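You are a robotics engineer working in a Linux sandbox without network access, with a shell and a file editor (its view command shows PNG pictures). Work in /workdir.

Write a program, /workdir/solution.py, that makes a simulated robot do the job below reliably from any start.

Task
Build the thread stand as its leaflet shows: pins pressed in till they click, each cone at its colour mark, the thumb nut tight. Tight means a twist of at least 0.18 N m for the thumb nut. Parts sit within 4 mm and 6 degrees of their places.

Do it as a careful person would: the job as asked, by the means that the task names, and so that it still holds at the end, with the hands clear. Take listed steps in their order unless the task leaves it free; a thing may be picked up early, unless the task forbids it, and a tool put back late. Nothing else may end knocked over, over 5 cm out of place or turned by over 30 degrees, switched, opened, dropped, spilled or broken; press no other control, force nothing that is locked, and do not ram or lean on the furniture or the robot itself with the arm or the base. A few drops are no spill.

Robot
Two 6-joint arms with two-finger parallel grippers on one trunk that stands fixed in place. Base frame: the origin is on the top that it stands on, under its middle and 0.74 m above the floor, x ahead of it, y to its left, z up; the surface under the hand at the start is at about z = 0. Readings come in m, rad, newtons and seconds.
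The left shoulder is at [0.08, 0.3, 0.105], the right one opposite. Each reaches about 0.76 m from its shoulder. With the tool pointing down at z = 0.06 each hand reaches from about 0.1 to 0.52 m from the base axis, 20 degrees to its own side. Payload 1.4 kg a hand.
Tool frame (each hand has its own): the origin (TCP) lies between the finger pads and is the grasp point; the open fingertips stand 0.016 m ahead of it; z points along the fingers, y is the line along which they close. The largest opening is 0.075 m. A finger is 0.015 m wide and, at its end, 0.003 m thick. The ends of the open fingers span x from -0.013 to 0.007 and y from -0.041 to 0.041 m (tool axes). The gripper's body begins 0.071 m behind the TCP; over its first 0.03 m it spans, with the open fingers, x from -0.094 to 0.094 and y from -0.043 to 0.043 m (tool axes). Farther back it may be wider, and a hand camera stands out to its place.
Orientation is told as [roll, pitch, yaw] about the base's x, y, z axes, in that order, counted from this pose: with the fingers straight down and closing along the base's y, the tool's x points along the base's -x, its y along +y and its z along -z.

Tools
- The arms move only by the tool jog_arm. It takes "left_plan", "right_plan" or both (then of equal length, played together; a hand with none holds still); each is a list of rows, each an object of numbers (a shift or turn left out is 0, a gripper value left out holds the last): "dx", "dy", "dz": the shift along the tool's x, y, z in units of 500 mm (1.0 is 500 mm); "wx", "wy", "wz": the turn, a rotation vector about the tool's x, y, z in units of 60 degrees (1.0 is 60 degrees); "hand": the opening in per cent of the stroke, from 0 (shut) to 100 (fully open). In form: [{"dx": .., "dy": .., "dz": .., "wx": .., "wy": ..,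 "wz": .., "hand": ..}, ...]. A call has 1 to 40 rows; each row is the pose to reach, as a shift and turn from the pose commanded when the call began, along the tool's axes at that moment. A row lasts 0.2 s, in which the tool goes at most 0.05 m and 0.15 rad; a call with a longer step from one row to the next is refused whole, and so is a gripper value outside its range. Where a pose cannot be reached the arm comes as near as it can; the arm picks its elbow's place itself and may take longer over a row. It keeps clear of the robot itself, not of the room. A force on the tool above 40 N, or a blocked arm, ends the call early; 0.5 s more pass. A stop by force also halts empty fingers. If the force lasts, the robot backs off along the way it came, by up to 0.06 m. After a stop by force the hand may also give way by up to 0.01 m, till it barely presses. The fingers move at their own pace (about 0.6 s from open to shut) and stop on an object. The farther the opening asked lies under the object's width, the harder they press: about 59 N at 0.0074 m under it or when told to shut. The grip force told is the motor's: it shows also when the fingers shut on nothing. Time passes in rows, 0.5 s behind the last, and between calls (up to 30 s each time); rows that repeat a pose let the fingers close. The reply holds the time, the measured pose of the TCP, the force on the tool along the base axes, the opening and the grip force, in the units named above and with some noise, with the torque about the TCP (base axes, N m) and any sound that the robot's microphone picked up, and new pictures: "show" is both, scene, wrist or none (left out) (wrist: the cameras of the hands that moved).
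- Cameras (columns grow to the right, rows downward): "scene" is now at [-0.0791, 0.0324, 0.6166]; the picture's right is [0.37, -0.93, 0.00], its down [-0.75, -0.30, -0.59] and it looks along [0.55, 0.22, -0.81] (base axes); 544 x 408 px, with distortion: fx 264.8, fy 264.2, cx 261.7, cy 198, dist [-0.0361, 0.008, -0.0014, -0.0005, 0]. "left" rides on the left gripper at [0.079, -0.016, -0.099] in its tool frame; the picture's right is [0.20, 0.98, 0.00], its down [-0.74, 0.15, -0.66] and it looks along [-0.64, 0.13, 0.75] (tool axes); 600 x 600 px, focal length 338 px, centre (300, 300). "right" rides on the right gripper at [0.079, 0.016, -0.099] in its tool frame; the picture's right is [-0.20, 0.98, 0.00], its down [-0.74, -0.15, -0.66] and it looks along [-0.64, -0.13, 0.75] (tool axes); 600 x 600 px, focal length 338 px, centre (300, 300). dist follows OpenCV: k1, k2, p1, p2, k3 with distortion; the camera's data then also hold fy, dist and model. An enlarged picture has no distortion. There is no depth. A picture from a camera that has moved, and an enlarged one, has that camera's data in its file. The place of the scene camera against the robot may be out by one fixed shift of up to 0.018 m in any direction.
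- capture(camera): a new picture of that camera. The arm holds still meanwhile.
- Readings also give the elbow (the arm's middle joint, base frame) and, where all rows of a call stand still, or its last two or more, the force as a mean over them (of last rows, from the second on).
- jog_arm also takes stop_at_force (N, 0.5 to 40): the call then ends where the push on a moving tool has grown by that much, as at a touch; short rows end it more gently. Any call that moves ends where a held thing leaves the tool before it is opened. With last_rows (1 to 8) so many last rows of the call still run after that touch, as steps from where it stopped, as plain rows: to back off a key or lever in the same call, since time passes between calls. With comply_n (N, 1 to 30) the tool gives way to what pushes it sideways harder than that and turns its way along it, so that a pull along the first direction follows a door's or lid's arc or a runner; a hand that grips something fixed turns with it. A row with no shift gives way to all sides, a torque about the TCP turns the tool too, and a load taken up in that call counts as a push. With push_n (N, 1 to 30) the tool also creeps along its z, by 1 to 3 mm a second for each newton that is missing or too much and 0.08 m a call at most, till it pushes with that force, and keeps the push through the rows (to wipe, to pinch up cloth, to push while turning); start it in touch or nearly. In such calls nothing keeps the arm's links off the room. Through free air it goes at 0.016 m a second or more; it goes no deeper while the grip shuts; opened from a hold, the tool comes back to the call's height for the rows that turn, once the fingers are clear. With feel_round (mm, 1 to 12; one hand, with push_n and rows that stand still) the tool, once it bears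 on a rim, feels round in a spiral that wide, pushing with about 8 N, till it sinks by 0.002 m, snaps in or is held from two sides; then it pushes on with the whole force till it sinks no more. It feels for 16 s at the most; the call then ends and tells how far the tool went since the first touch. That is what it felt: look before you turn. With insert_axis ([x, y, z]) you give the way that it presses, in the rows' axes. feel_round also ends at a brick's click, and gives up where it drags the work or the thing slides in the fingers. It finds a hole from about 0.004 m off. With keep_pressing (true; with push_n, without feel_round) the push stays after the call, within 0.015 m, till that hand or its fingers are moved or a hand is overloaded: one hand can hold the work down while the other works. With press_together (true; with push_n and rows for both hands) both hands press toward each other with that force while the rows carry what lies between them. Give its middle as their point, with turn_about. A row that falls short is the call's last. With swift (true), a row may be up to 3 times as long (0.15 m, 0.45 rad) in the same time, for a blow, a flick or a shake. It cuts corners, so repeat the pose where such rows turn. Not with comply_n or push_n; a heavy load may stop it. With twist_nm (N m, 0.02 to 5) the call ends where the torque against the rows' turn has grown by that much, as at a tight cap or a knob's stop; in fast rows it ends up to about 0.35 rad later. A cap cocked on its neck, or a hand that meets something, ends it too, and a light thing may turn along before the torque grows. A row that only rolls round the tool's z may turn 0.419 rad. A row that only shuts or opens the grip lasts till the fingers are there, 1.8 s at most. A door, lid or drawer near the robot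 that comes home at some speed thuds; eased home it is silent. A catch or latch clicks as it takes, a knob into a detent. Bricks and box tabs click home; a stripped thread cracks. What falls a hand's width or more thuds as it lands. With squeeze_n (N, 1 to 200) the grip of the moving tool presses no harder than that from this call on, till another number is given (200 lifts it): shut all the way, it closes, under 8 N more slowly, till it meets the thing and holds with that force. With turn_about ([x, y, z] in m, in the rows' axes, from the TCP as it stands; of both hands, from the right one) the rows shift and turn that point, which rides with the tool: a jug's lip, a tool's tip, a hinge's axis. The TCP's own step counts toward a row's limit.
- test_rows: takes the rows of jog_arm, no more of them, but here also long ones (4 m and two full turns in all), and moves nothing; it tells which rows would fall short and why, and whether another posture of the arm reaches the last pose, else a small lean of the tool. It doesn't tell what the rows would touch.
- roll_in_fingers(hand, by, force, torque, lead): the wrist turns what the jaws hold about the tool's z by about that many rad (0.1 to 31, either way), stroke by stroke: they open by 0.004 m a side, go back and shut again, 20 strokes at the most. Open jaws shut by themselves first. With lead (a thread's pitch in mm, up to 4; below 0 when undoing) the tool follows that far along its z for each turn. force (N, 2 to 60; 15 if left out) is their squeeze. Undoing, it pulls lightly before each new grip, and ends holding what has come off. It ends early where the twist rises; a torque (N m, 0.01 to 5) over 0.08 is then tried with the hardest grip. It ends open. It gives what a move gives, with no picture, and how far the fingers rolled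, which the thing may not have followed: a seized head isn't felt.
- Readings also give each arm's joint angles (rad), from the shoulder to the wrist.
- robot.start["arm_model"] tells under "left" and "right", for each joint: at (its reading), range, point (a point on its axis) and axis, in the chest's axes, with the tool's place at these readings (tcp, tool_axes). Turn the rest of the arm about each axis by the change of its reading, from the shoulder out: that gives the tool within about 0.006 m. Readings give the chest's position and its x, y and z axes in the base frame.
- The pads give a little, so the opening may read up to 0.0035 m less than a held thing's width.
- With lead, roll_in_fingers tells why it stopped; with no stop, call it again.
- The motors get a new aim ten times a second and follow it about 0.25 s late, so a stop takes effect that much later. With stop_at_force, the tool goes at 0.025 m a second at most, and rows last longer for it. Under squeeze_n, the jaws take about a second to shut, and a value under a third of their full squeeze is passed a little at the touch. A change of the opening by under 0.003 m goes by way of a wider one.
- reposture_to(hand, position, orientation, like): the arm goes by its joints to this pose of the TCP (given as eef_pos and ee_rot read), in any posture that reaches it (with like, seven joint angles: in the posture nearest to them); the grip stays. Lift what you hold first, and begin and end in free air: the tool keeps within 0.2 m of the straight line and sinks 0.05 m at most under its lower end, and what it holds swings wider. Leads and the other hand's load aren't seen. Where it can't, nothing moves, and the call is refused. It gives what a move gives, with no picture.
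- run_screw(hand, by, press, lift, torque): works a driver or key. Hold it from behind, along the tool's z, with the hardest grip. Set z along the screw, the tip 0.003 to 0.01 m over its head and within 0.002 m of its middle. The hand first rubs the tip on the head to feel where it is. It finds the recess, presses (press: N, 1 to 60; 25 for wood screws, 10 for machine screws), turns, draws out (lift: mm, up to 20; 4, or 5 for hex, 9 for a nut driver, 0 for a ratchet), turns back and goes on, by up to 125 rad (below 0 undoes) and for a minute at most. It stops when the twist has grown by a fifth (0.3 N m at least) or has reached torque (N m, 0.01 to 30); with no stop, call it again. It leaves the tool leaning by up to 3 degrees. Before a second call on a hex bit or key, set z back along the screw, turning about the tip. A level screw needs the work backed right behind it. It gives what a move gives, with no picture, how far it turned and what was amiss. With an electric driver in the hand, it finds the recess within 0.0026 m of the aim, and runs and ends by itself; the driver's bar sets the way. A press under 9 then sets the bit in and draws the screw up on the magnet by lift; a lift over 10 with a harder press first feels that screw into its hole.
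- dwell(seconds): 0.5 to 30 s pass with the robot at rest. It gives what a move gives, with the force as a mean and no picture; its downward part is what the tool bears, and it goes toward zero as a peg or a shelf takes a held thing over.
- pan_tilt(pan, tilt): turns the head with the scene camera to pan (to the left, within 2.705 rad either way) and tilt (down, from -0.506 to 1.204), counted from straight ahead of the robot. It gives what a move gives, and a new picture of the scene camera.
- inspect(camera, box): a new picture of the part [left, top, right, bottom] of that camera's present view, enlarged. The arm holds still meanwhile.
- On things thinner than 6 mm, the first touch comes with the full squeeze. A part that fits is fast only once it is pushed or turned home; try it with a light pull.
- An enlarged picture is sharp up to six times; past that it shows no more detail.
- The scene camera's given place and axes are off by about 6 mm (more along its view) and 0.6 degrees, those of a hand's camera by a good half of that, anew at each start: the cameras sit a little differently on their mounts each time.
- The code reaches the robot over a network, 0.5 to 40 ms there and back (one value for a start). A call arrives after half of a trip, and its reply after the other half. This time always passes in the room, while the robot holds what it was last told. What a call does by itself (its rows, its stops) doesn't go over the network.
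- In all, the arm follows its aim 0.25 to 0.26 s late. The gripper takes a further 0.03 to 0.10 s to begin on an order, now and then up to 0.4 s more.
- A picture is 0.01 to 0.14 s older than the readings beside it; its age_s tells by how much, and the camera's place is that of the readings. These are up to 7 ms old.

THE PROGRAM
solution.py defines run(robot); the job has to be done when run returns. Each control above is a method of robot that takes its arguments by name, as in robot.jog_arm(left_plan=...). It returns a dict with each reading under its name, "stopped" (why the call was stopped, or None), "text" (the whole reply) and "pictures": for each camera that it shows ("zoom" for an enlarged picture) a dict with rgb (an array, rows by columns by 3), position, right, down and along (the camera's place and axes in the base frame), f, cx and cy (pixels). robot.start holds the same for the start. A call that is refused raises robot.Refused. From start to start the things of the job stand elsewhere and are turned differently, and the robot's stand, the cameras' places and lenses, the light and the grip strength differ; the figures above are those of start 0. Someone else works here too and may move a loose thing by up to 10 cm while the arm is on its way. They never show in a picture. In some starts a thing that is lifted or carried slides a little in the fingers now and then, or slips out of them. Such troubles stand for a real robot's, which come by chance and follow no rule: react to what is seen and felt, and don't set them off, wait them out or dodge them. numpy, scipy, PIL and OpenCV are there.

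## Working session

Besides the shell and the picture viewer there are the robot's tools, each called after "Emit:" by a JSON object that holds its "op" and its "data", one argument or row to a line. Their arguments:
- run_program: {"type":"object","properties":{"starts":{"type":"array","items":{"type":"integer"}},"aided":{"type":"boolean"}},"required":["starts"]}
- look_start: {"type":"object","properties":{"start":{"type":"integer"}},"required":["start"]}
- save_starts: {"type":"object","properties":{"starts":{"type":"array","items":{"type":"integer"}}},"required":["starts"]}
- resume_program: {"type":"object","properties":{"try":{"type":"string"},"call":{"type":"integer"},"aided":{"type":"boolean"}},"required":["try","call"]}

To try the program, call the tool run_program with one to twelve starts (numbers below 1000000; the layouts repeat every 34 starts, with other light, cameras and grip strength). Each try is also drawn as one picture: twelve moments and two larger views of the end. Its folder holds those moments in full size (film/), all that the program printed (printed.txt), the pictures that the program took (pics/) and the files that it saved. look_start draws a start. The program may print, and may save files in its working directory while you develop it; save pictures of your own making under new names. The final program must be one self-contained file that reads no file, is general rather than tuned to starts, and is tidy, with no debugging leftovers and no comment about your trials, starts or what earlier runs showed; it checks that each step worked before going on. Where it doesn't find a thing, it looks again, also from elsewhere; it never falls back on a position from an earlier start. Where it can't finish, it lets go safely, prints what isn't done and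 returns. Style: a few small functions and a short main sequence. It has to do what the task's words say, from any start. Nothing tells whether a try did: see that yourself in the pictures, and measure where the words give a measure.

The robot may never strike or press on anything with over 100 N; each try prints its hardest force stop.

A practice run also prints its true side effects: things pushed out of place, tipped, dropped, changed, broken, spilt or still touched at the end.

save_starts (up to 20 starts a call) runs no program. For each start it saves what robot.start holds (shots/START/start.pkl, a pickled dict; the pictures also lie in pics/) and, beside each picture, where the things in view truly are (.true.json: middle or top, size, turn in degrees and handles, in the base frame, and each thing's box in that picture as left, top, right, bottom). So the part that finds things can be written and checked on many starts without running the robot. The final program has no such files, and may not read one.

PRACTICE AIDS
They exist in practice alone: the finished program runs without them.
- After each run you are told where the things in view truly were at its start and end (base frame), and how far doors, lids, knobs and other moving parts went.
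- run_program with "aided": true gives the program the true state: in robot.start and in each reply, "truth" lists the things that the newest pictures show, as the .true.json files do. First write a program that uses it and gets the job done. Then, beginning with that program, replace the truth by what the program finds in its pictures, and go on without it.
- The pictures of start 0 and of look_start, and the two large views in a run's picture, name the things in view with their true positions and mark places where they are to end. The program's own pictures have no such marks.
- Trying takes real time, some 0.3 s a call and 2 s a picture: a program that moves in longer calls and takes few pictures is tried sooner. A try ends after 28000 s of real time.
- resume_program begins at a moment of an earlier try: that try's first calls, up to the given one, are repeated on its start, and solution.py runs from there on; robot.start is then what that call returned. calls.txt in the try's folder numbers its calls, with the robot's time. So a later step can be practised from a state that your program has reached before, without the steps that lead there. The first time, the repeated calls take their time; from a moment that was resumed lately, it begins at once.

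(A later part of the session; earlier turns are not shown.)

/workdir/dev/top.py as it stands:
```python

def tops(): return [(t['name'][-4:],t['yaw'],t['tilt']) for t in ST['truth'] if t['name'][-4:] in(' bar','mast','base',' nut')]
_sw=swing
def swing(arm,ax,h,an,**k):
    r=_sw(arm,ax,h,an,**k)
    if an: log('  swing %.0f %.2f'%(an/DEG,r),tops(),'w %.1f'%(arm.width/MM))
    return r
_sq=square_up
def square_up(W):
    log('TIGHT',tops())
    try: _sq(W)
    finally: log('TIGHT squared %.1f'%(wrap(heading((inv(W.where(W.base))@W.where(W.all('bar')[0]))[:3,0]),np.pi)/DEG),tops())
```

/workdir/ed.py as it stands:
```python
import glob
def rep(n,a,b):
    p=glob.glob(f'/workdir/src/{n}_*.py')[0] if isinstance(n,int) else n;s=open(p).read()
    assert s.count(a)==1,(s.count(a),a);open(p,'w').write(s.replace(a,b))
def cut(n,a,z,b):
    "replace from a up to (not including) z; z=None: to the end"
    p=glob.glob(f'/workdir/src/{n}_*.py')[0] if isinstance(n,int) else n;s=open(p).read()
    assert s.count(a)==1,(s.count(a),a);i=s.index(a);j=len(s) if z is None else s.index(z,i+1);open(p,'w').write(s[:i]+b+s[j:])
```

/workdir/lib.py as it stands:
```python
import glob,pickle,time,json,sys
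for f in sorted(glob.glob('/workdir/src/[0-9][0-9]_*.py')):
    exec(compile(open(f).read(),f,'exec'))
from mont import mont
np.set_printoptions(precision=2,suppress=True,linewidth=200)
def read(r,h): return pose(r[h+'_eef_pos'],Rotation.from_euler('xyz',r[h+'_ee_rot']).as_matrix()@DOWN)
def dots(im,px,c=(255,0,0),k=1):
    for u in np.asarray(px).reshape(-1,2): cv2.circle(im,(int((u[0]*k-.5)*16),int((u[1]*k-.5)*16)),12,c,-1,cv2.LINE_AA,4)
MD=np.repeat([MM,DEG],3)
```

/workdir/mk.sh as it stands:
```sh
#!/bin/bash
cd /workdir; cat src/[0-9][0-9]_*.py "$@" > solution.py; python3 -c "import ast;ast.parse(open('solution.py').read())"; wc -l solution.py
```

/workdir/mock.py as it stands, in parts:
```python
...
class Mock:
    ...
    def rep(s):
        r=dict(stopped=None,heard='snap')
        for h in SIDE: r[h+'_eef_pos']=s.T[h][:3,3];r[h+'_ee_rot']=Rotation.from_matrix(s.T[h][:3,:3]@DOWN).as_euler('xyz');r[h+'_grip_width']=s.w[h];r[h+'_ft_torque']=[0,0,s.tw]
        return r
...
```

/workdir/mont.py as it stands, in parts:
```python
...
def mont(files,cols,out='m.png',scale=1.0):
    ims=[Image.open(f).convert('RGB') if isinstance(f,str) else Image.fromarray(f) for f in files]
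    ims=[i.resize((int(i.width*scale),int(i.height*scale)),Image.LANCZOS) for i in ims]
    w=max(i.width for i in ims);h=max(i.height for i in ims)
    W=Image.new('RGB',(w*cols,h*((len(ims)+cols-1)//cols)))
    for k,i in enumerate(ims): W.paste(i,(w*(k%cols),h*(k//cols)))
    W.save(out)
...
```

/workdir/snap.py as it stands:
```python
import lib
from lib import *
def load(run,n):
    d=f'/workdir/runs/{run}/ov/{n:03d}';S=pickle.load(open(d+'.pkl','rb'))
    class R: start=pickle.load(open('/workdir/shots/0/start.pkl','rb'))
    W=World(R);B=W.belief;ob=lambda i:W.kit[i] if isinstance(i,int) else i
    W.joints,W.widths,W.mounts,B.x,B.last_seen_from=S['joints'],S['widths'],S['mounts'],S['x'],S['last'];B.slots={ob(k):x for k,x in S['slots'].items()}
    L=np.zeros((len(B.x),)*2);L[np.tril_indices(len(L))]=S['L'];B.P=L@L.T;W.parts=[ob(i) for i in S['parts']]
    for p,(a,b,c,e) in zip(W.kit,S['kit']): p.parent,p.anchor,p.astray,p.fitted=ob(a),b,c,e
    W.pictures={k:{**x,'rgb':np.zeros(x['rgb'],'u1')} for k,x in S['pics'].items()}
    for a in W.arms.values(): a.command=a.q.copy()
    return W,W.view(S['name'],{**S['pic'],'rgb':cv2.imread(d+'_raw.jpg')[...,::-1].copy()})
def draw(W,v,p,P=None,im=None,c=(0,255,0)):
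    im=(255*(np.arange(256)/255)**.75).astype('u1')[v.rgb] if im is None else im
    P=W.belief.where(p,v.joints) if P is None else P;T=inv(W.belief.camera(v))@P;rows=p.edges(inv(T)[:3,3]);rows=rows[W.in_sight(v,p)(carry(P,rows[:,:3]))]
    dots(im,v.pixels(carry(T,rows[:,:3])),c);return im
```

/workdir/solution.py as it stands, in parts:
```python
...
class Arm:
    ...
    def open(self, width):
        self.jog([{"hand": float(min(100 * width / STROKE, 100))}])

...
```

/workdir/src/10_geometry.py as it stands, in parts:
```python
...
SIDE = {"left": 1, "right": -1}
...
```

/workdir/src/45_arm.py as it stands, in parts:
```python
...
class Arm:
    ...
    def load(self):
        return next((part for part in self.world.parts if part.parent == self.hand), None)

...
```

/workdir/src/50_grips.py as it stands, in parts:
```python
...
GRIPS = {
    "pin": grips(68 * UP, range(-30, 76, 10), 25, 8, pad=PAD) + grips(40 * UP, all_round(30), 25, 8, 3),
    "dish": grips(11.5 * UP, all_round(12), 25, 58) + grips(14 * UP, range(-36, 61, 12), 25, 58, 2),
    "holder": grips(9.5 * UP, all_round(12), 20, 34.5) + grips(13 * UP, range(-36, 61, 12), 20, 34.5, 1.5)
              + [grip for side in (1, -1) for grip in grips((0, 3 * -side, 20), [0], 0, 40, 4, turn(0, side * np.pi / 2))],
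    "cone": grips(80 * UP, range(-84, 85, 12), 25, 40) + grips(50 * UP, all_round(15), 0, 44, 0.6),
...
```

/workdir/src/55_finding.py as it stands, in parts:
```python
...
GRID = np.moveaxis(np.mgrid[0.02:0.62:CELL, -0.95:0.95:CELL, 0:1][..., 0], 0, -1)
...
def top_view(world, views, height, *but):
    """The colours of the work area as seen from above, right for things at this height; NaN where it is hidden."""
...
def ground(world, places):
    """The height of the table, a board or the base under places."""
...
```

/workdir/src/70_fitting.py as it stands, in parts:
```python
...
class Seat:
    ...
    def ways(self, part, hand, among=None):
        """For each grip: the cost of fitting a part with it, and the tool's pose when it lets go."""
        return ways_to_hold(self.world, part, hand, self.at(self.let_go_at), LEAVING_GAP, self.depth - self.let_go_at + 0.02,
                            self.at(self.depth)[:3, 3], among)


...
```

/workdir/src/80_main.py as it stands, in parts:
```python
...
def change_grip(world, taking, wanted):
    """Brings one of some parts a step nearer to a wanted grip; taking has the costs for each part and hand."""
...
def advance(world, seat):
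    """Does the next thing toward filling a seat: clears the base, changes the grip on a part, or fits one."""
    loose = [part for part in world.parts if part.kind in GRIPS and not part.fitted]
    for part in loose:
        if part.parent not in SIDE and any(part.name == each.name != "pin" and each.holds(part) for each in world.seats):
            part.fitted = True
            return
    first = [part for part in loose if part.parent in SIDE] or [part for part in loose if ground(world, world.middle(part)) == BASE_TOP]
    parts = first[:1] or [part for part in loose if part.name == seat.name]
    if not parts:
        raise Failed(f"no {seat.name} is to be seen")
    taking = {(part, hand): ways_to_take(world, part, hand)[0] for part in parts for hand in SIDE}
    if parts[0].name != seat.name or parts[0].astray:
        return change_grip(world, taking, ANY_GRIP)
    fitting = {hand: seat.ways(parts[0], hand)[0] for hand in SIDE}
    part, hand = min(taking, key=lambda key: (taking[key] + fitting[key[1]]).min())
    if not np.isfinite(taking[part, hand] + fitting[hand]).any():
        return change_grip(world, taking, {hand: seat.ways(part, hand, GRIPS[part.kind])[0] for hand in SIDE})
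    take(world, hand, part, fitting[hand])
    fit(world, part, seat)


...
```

```bash
cd /workdir && export OMP_NUM_THREADS=1 OPENBLAS_NUM_THREADS=1; cat > e.py <<'E'
from ed import *
rep(80,'''        return change_grip(world, taking, {hand: seat.ways(part, hand, GRIPS[part.kind])[0] for hand in SIDE})
''','''        detours = world.random.uniform(40, 43, len(GRIPS[part.kind])) if world.troubles > 1 else np.inf
        return change_grip(world, taking, {hand: np.minimum(seat.ways(part, hand, GRIPS[part.kind])[0], detours) for hand in SIDE})
''')
E
python3 e.py; cat mock.py | head -60; (python3 mock.py $(seq 0 16) > /tmp/m1.txt 2>&1 &  python3 mock.py $(seq 17 33) > /tmp/m2.txt 2>&1; wait); cat /tmp/m1.txt /tmp/m2.txt | cut -c1-160 | tail -50
```

```text
# kinematic stand-in for the robot: checks planning on the true layouts
import lib,lay,copy,traceback,io,contextlib
from lib import *
from s1 import NAMES
class Mock:
    class Refused(Exception): pass
    def __init__(s,n):
        s.start=pickle.load(open(f'shots/{n}/start.pkl','rb'));s.T={h:read_pose(s.start,h) for h in SIDE};s.w={h:.075 for h in SIDE};s.t=0;s.want=0;s.tw=0
    def rep(s):
        r=dict(stopped=None,heard='snap')
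        for h in SIDE: r[h+'_eef_pos']=s.T[h][:3,3];r[h+'_ee_rot']=Rotation.from_matrix(s.T[h][:3,:3]@DOWN).as_euler('xyz');r[h+'_grip_width']=s.w[h];r[h+'_ft_torque']=[0,0,s.tw]
        return r
    def reposture_to(s,**k): return s.rep()
    def jog_arm(s,**k):
        if 'twist_nm' in k: s.tw+=.05
        for h in SIDE:
            for r in k.get(h+'_plan',[])[-1:]:
                s.t+=.5+.2*len(k[h+'_plan']);s.T[h]=s.T[h]@nudge(np.array([r.get(a,0) for a in('dx','dy','dz','wx','wy','wz')])*np.repeat([.5,60*DEG],3))
                if 'hand' in r: s.w[h]=r['hand']*.00075 or s.want-.002
        return s.rep()
def truth(n):
    T={(t['name'],tuple(t['centre'])):t for t in lay.things(n)}
    for f in glob.glob(f'runs/*_start{n}/out.pkl'):
        o=pickle.load(open(f,'rb'))
        for t in o.get('truth',[]) if isinstance(o,dict) else []:
            if not any(k[0]==t['name'] and norm(np.subtract(k[1],t['centre']))<.02 for k in T): T[t['name'],tuple(t['centre'])]=t
    return list(T.values())
def setup(n):
    R=Mock(n);W=World(R);T=truth(n);rng=np.random.default_rng(n);nm=lambda t:NAMES.get(t['name'],t['name'].replace('thread ',''))
    m=[t for t in T if nm(t)=='mast'][0]['centre'];ry=m[1]+.085;rx=m[0]-.11;e=[.1]*6;K=lambda k:[p for p in W.kit if p.name==k and p not in W.parts][0]
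    rack=W.add(K('rack'),pose((rx,ry,0)),e);W.add(K('board'),pose((rx,ry+.65,0)),e)
    b=[t for t in T if nm(t)=='base'][0];W.add(W.base,pose([*b['centre'][:2],0],turn(2,b['yaw']*DEG))@pose((0,.008,0)),e)
    for p in RACK_PINS: W.add(K('pin'),pose(p),e,rack)
    W.add(K('mast'),pose(RACK_MAST,turn(2,np.pi/2)),e,rack);W.add(K('bar'),pose(RACK_BAR),e,rack)
    for t in T:
        if nm(t).split()[-1] in('cone','dish','holder','nut'):
            p=K(nm(t));Rm=turn(2,t['yaw']*DEG)@turn(0,t['tilt']*DEG*SIGN)
            W.add(p,pose(t['centre'],Rm)@pose(-p.middle),e)
    for p in missing(W):
        for k in range(999):
            c=np.array([rx,ry+.65,0])+rng.normal(size=3)*[.025,.025,0] if p.kind=='nut' else np.array([rng.uniform(.15,.5),ry+rng.uniform(-.2,.2),0]) if p.kind=='holder' else np.array([rng.uniform(.3,.52),ry+rng.uniform(.6,.85),0])
            c[2]=ground(W,c)
            if distance(c+.008*UP,W.solids(*W.all('board'),rack))>.035 and (ground(W,c+.02*ring(8))==c[2]).all(): break
        W.add(p,pose(c),e)
    for h,a in W.arms.items(): R.T[h]=forward(h,PARKED[h]);W.note(R.rep());a.command=a.q.copy();W.colours=list(THREAD)
    return R,W
import os;SIGN=int(os.environ.get('SIGN',1))
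def play(n):
    R,W=setup(n);ev=[]
    lib.sight=lambda w,c,p,b=None,*a:{e:1. for e in stack(b)+stack(p)}
    lib.read_marks=lambda w:list(THREAD);lib.screw_on=lambda f:(f.enter(),f.lower(),ev.append('sweep%.0f'%(ways_to_turn(W,f.part,f.arm.hand,f.seat.at(),.01)[2][0]/DEG)))
    def g(w,a,p,grip,gap): R.want=grip.width;ev.append(a.hand[0].upper()+(p.colour[0] if p.colour else p.kind[0]).lower()+'%.0f'%(np.arctan2(-grip.pose[2,0],-grip.pose[2,2])/DEG)+'n'*bool(gap<.01));return grasp(w,a,p,grip,gap)
    lib.grasp=g;lib.put_down=lambda *a:(put_down(*a),ev.append('PUT'));lib.by_hand=lambda *a:by_hand(*a) and not ev.append('HAND')
    t0=time.time();out=io.StringIO()
    for k in STEPS:
        try:
            with contextlib.redirect_stdout(out): W.seats+=seats_for(W,k);fill(W,W.seats)
        except Failed as e: ev.append('GIVEUP');break
    print(n,'%.0f/%.0fs'%(time.time()-t0,R.t),' '.join(ev),list(dict.fromkeys(l[17:] for l in out.getvalue().splitlines())) or '',flush=True);return W
if __name__=='__main__':
0 25/676s Lp30 Lp30 Rp40 Rp40 Ld24 Ld24 Ld24 Ld24 Lh24 Lh36 Lh36 Rh36 Lb72 Lr48 Lg24 Ly24 Rm60 Lb32 Ln38 
1 24/659s Rp40 Rp30 Rp30 Rp40 Ld24 Ld24 Ld36 Ld48n Lh24 Rh36 Rh24 Lh12 Ly36 Lg24 Lr24 Lb36 Rm48 Lb40 Ln38 
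2 21/657s Rp40 Rp30 Rp30 Rp40 Ld24 Ld24 Ld24 Ld24 Lh12 Lh24 Rh24 Rh36 Lb36 Lr36 Lg36 Ly24 Rm48 Rb48 Ln38 
3 27/703s Lp30 Lp40 Rp40 Rp30 Rd36 Ld24 Ld24 Ld-0 PUT Ld24 Lh24 Lh36 Rh36 Rh48n Lb36 Lr36 Lg36 Ly36 Rm72 Rb16 Lb-0 HAND Ln38 
4 31/724s Rp40 Rp40 Rp30 Rp30 Ld24 Ld24 Ld24 Ld36 Lh12 Lh36 Rh24 Rh-100 PUT Rh60 Lb36 Lr36 Lg24 Ly24 Rm48 Lb32 Ln38 
5 27/663s Lp30 Lp30 Lp40 Rp40 Ld36 Ld24 Ld36 Ld24 Lh12 Lh12 Lh24 Lh24 Lb24 Lr36 Ly36 Lg36 Lm72 Lb16 Rb-30 HAND Ln38 
6 26/683s Rp30 Rp30 Rp30 Rp40 Rd24 Ld24 Rd24 Ld24 Lh12 Rh24 Rh24 Lh24 Lb36 Lr24 Lg-48 Ly24 Rm48 Rb40 Ln38 
7 20/667s Rp30 Rp30 Rp30 Rp30 Rd24 Rd24 Rd24 Ld36 Rh24 Rh12 Rh12 Rh12 Rb36 Lr36 Ly36 Lg60 Rm60 Rb32 Ln38 
8 27/713s Rb60 PUT Rp30 Rp30 Rp40 Rp40 Rd24 Rd24 Rd24 Rd36 Rh24 Rh24 Rh24 Rh12 Rb36 Lr84 Rg36 Ry36 Rm60 Rb16 Lb-30 HAND Rn38 
9 36/723s Rp30 Rp30 Rp40 Rp40 Ld24 Ld24 Ld24 Rd24 Lh24 Rh24 Rh12 Rh-0 Lb36 Lr100 PUT Rr60 Lg24 Ly24 Rm48 Rb16 Lb30 HAND Ln38 
10 30/660s Lp40 Rp40 Rp30 Rp40 Ld24 Ld24 Ld24 Ld-12 Lh12 Lh12 Lh24 Rh12 Lb36 Lr36 Lg36 Ly36 Rm60 Rb48 Ln38 
11 37/742s Lp30 Rp30 Rp30 Rp40 Ld24 Ld24 Ld24 Ld-0 Lh24 Rh24 Rh12 Lh36 Lb36 Lr36 Lg120 PUT Rg48 Ly24 Rm48 Rb24 Lb30 HAND Ln38 
12 37/749s Rp30 Rp30 Rp30 Rp40 Ld24 Ld24 Ld-0 Ld-12 PUT Ld24 Lh24 Rh24 Rh24 Rh12 Lb-100 PUT Lb60 Lr24 Lg24 Ly24 Rm48 Rb24 Lb30 HAND Ln38 
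13 34/717s Rp30 Rp30 Rp30 Rp30 Ld24 Ld24 Rd36 Ld12 Rh24 Rh24 Rh12 Rh-0 PUT Lh60 Ly36 Lg84 Lr36 Lb24 Rm48 Rb40 Ln38 
14 27/684s Rp40 Rp30 Rp30 Rp40 Rd24 Ld24 Ld24 Ld24 Lh24 Rh24 Rh24 Rh12 Lb72 Lr-72 Lg36 Ly36 Rm48 Rb40 Ln38 
15 36/704s Rp40 Rp30 Rp30 Rp40 Rd24 Ld24 Ld24 Ld24 Lh36 Rh36 Rh36n Rh-80 PUT Rh60 Lb36 Lr36 Lg36 Ly36 Rm60 Lb48 Ln38 
16 33/702s Rp30 Rp30 Rp30 Rp40 Ld24 Ld24 Rd24 Ld-12 Lh24 Rh24 Rh12 Rh100 PUT Rh60 Lb36 Lr36 Lg24 Ly24 Rm48 Lb40 Ln38 
17 26/650s Rp30 Rp30 Rp30 Rp40 Ld24 Ld24 Ld24 Ld24n Lh24 Rh24 Rh12 Rh-0 Ly36 Lg36 Lr36 Lb24 Rm48 Lb48 Ln38 
18 33/716s Rp30 Rp30 Rp30 Rp30 Rd24 Ld24 Ld24 Rd36 Rh24 Rh12 Rh12 Rh-0 PUT Lh60 Lb48 Lr36 Lg36 Ly36 Rm48 Rb16 Lb15 HAND Ln38 
19 24/661s Rp40 Rp30 Rp30 Rp40 Rd24 Ld24 Ld24 Ld-12n Lh24 Lh24 Rh24 Rh24 Lb36 Lr36 Lg24 Ly36 Rm48 Rb48 Ln38 ['dish: found no way to bring the dish.']
20 25/689s Lp30 Lp30 Lp40 Rp40 Ld24 Ld24 Ld24 Ld24 Lh12 Lh24 Lh12 Rh36 Lb72 Lr-48 Ly36 Lg36 Lm72 Lb16 Rb-30 HAND Ln38 
21 32/700s Rp30 Rp30 Rp30 Rp40 Ld24 Rd24 Ld24 Ld36 Lh24 Rh24 Rh24 Rh80 PUT Rh60 Ly-36 Lg36 Lr36 Lb24 Rm48 Lb40 Ln38 
22 27/684s Rp30 Rp30 Rp40 Rp40 Ld36 Rd24 Rd36 Rd24 Rh12 Rh12 Rh12 Rh36 Rb36 Lr72 Lg48 Ry36 Rm60 Rb16 Lb-30 HAND Rn38 
23 25/694s Rp30 Rp30 Rp30 Rp40 Rd24 Rd24 Rd24 Ld36 Rh12 Rh24 Rh12 Rh60 Rb36 Rr60 Rg36 Ly48 Rm60 Rb16 Lb-15 HAND Rn38 
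24 22/678s Lp30 Lp30 Lp40 Rp40 Ld24 Ld24 Ld24 Ld24 Lh12 Lh12 Lh24 Lh36 Lb24 Ly36 Lr36 Lg36 Lm72 Lb16 Rb-30 HAND Ln38 
25 33/721s Lp30 Rp30 Rp30 Rp40 Ld24 Ld24 Ld24 Ld24 Lh24 Lh24 Rh60 Rh36 Lb36 Lr-60n Lg120 PUT Rg48 Ly24 Rm48 Lb40 Ln38 ['red cone: found no way to bring the red 
26 40/720s Lp30 Lp40 Rp30 Rp40 Ld24 Ld24 Ld24 Ld-12 Lh12 Rh48 Rh36 Rh80 PUT Rh60 Ly36 Lg36 Lr84 PUT Lr60 Lb24 Rm60 Lb40 Ln38 
27 26/664s Rp30 Rp30 Rp30 Rp40 Ld24 Ld24 Ld24 Ld24 Lh12 Lh12 Rh12 Rh12 Lb36 Lr36 Lg24 Ly36 Rm48 Lb40 Ln38 
28 28/652s Rp30 Rp30 Rp30 Rp40 Ld24 Ld24 Ld24 Rd36 Rh24 Rh24 Rh24 Lh36 Ly36 Lg36 Lr36 Lb24 Rm48 Lb40 Ln38 
29 24/659s Lp30 Lp30 Rp40 Rp40 Ld24 Ld24 Ld24 Ld24 Lh24 Lh12 Lh24 Rh36 Lb36 Lr24 Lg-60 Ly36 Rm60 Lb32 Ln38 
30 26/687s Rp30 Rp30 Rp30 Rp30 Ld24 Ld36 Ld24 Ld-12 Lh36 Rh24 Rh12 Rh12 Ly36 Lg36 Lr24 Lb24 Rm72 Lm48 HAND Rb32 Ln38 
31 24/660s Lp30 Lp30 Rp40 Rp40 Ld24 Ld24 Ld24 Ld24 Lh24 Lh12 Lh12 Rh36 Ly36 Lg36 Lr36 Lb36 Rm60 Lb32 Ln38 
32 37/727s Lp30 Lp40 Rp30 Rp40 Ld36 Ld24 Ld-0 Ld-12 Lh12 Rh48 Rh24 Rh36 Lb72 Lr140 PUT Rr48 Lg36 Ly36 Rm72 Rb48 Ln38 
33 33/739s Rp30 Rp30 Rp40 Rp40 Rd36 Rd24 Ld24 Ld36 Rh24 Rh12 Rh12 Rh12 Lb-72 PUT Rb24 Lr48 Lg36 Ly36 Rm36 Rb16 Lb-15 HAND Rn38 
```

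```bash
cd /workdir && export OMP_NUM_THREADS=1 OPENBLAS_NUM_THREADS=1; cat > a.py <<'E'
from why import *
ims=[]
for s in (37,38,44,47,49,51,52,55,56,57,59,61):
    run=f'023_start{s}';W=load(run,34)[0];views=[load(run,n)[1] for n in range(1,11)]
    hsv=top_view(W,views,0.0)
    colourful = (hsv[..., 1] > 0.3) & (ground(W, GRID) == 0)
    m=cv2.erode(colourful.astype("u1"), np.ones((7, 7))) > 0
    im=np.clip(cv2.cvtColor(np.nan_to_num(hsv).astype('f4'),cv2.COLOR_HSV2RGB)*180,0,255).astype('u1');im[m]=(0,255,255)
    ims.append(im[::-1,::-1].copy())
mont(ims,3)
E
python3 a.py
```

```text
(no output)
```

View /workdir/m.png

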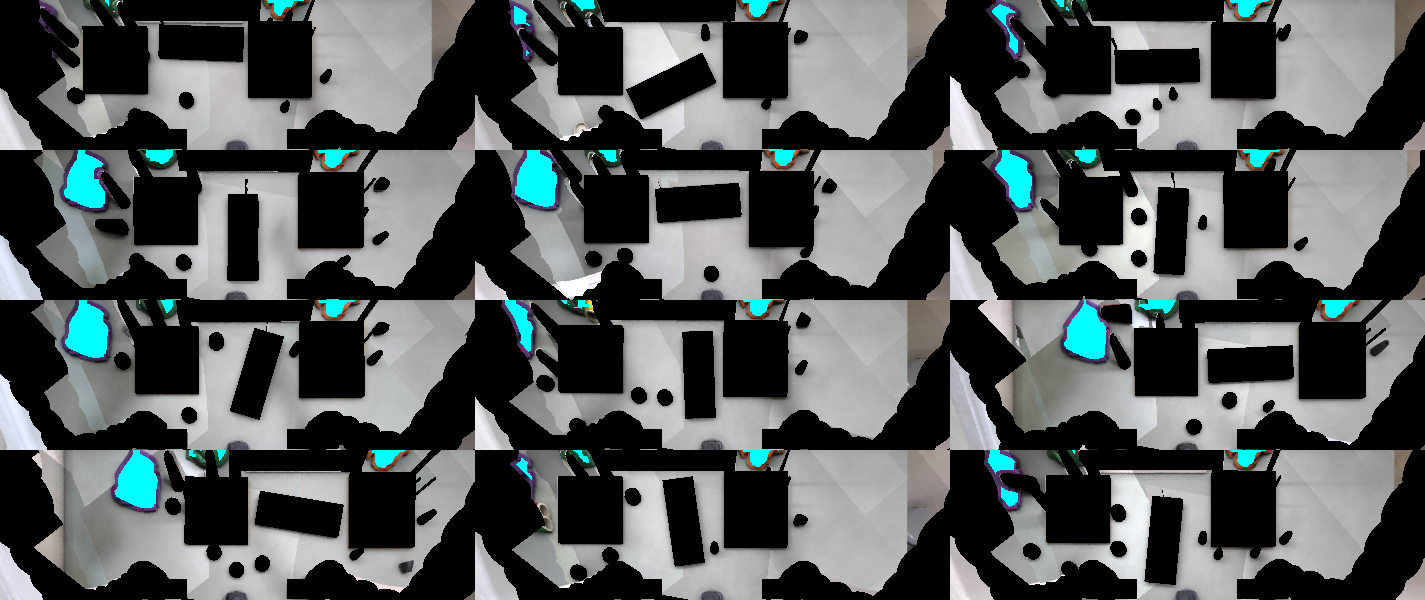

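```bash
cd /workdir && ./mk.sh dev/trace.py dev/top.py && python3 -c "import ast;ast.parse(open('solution.py').read())" && cp -r src bak/src_024
```

```text
2393 solution.py
```

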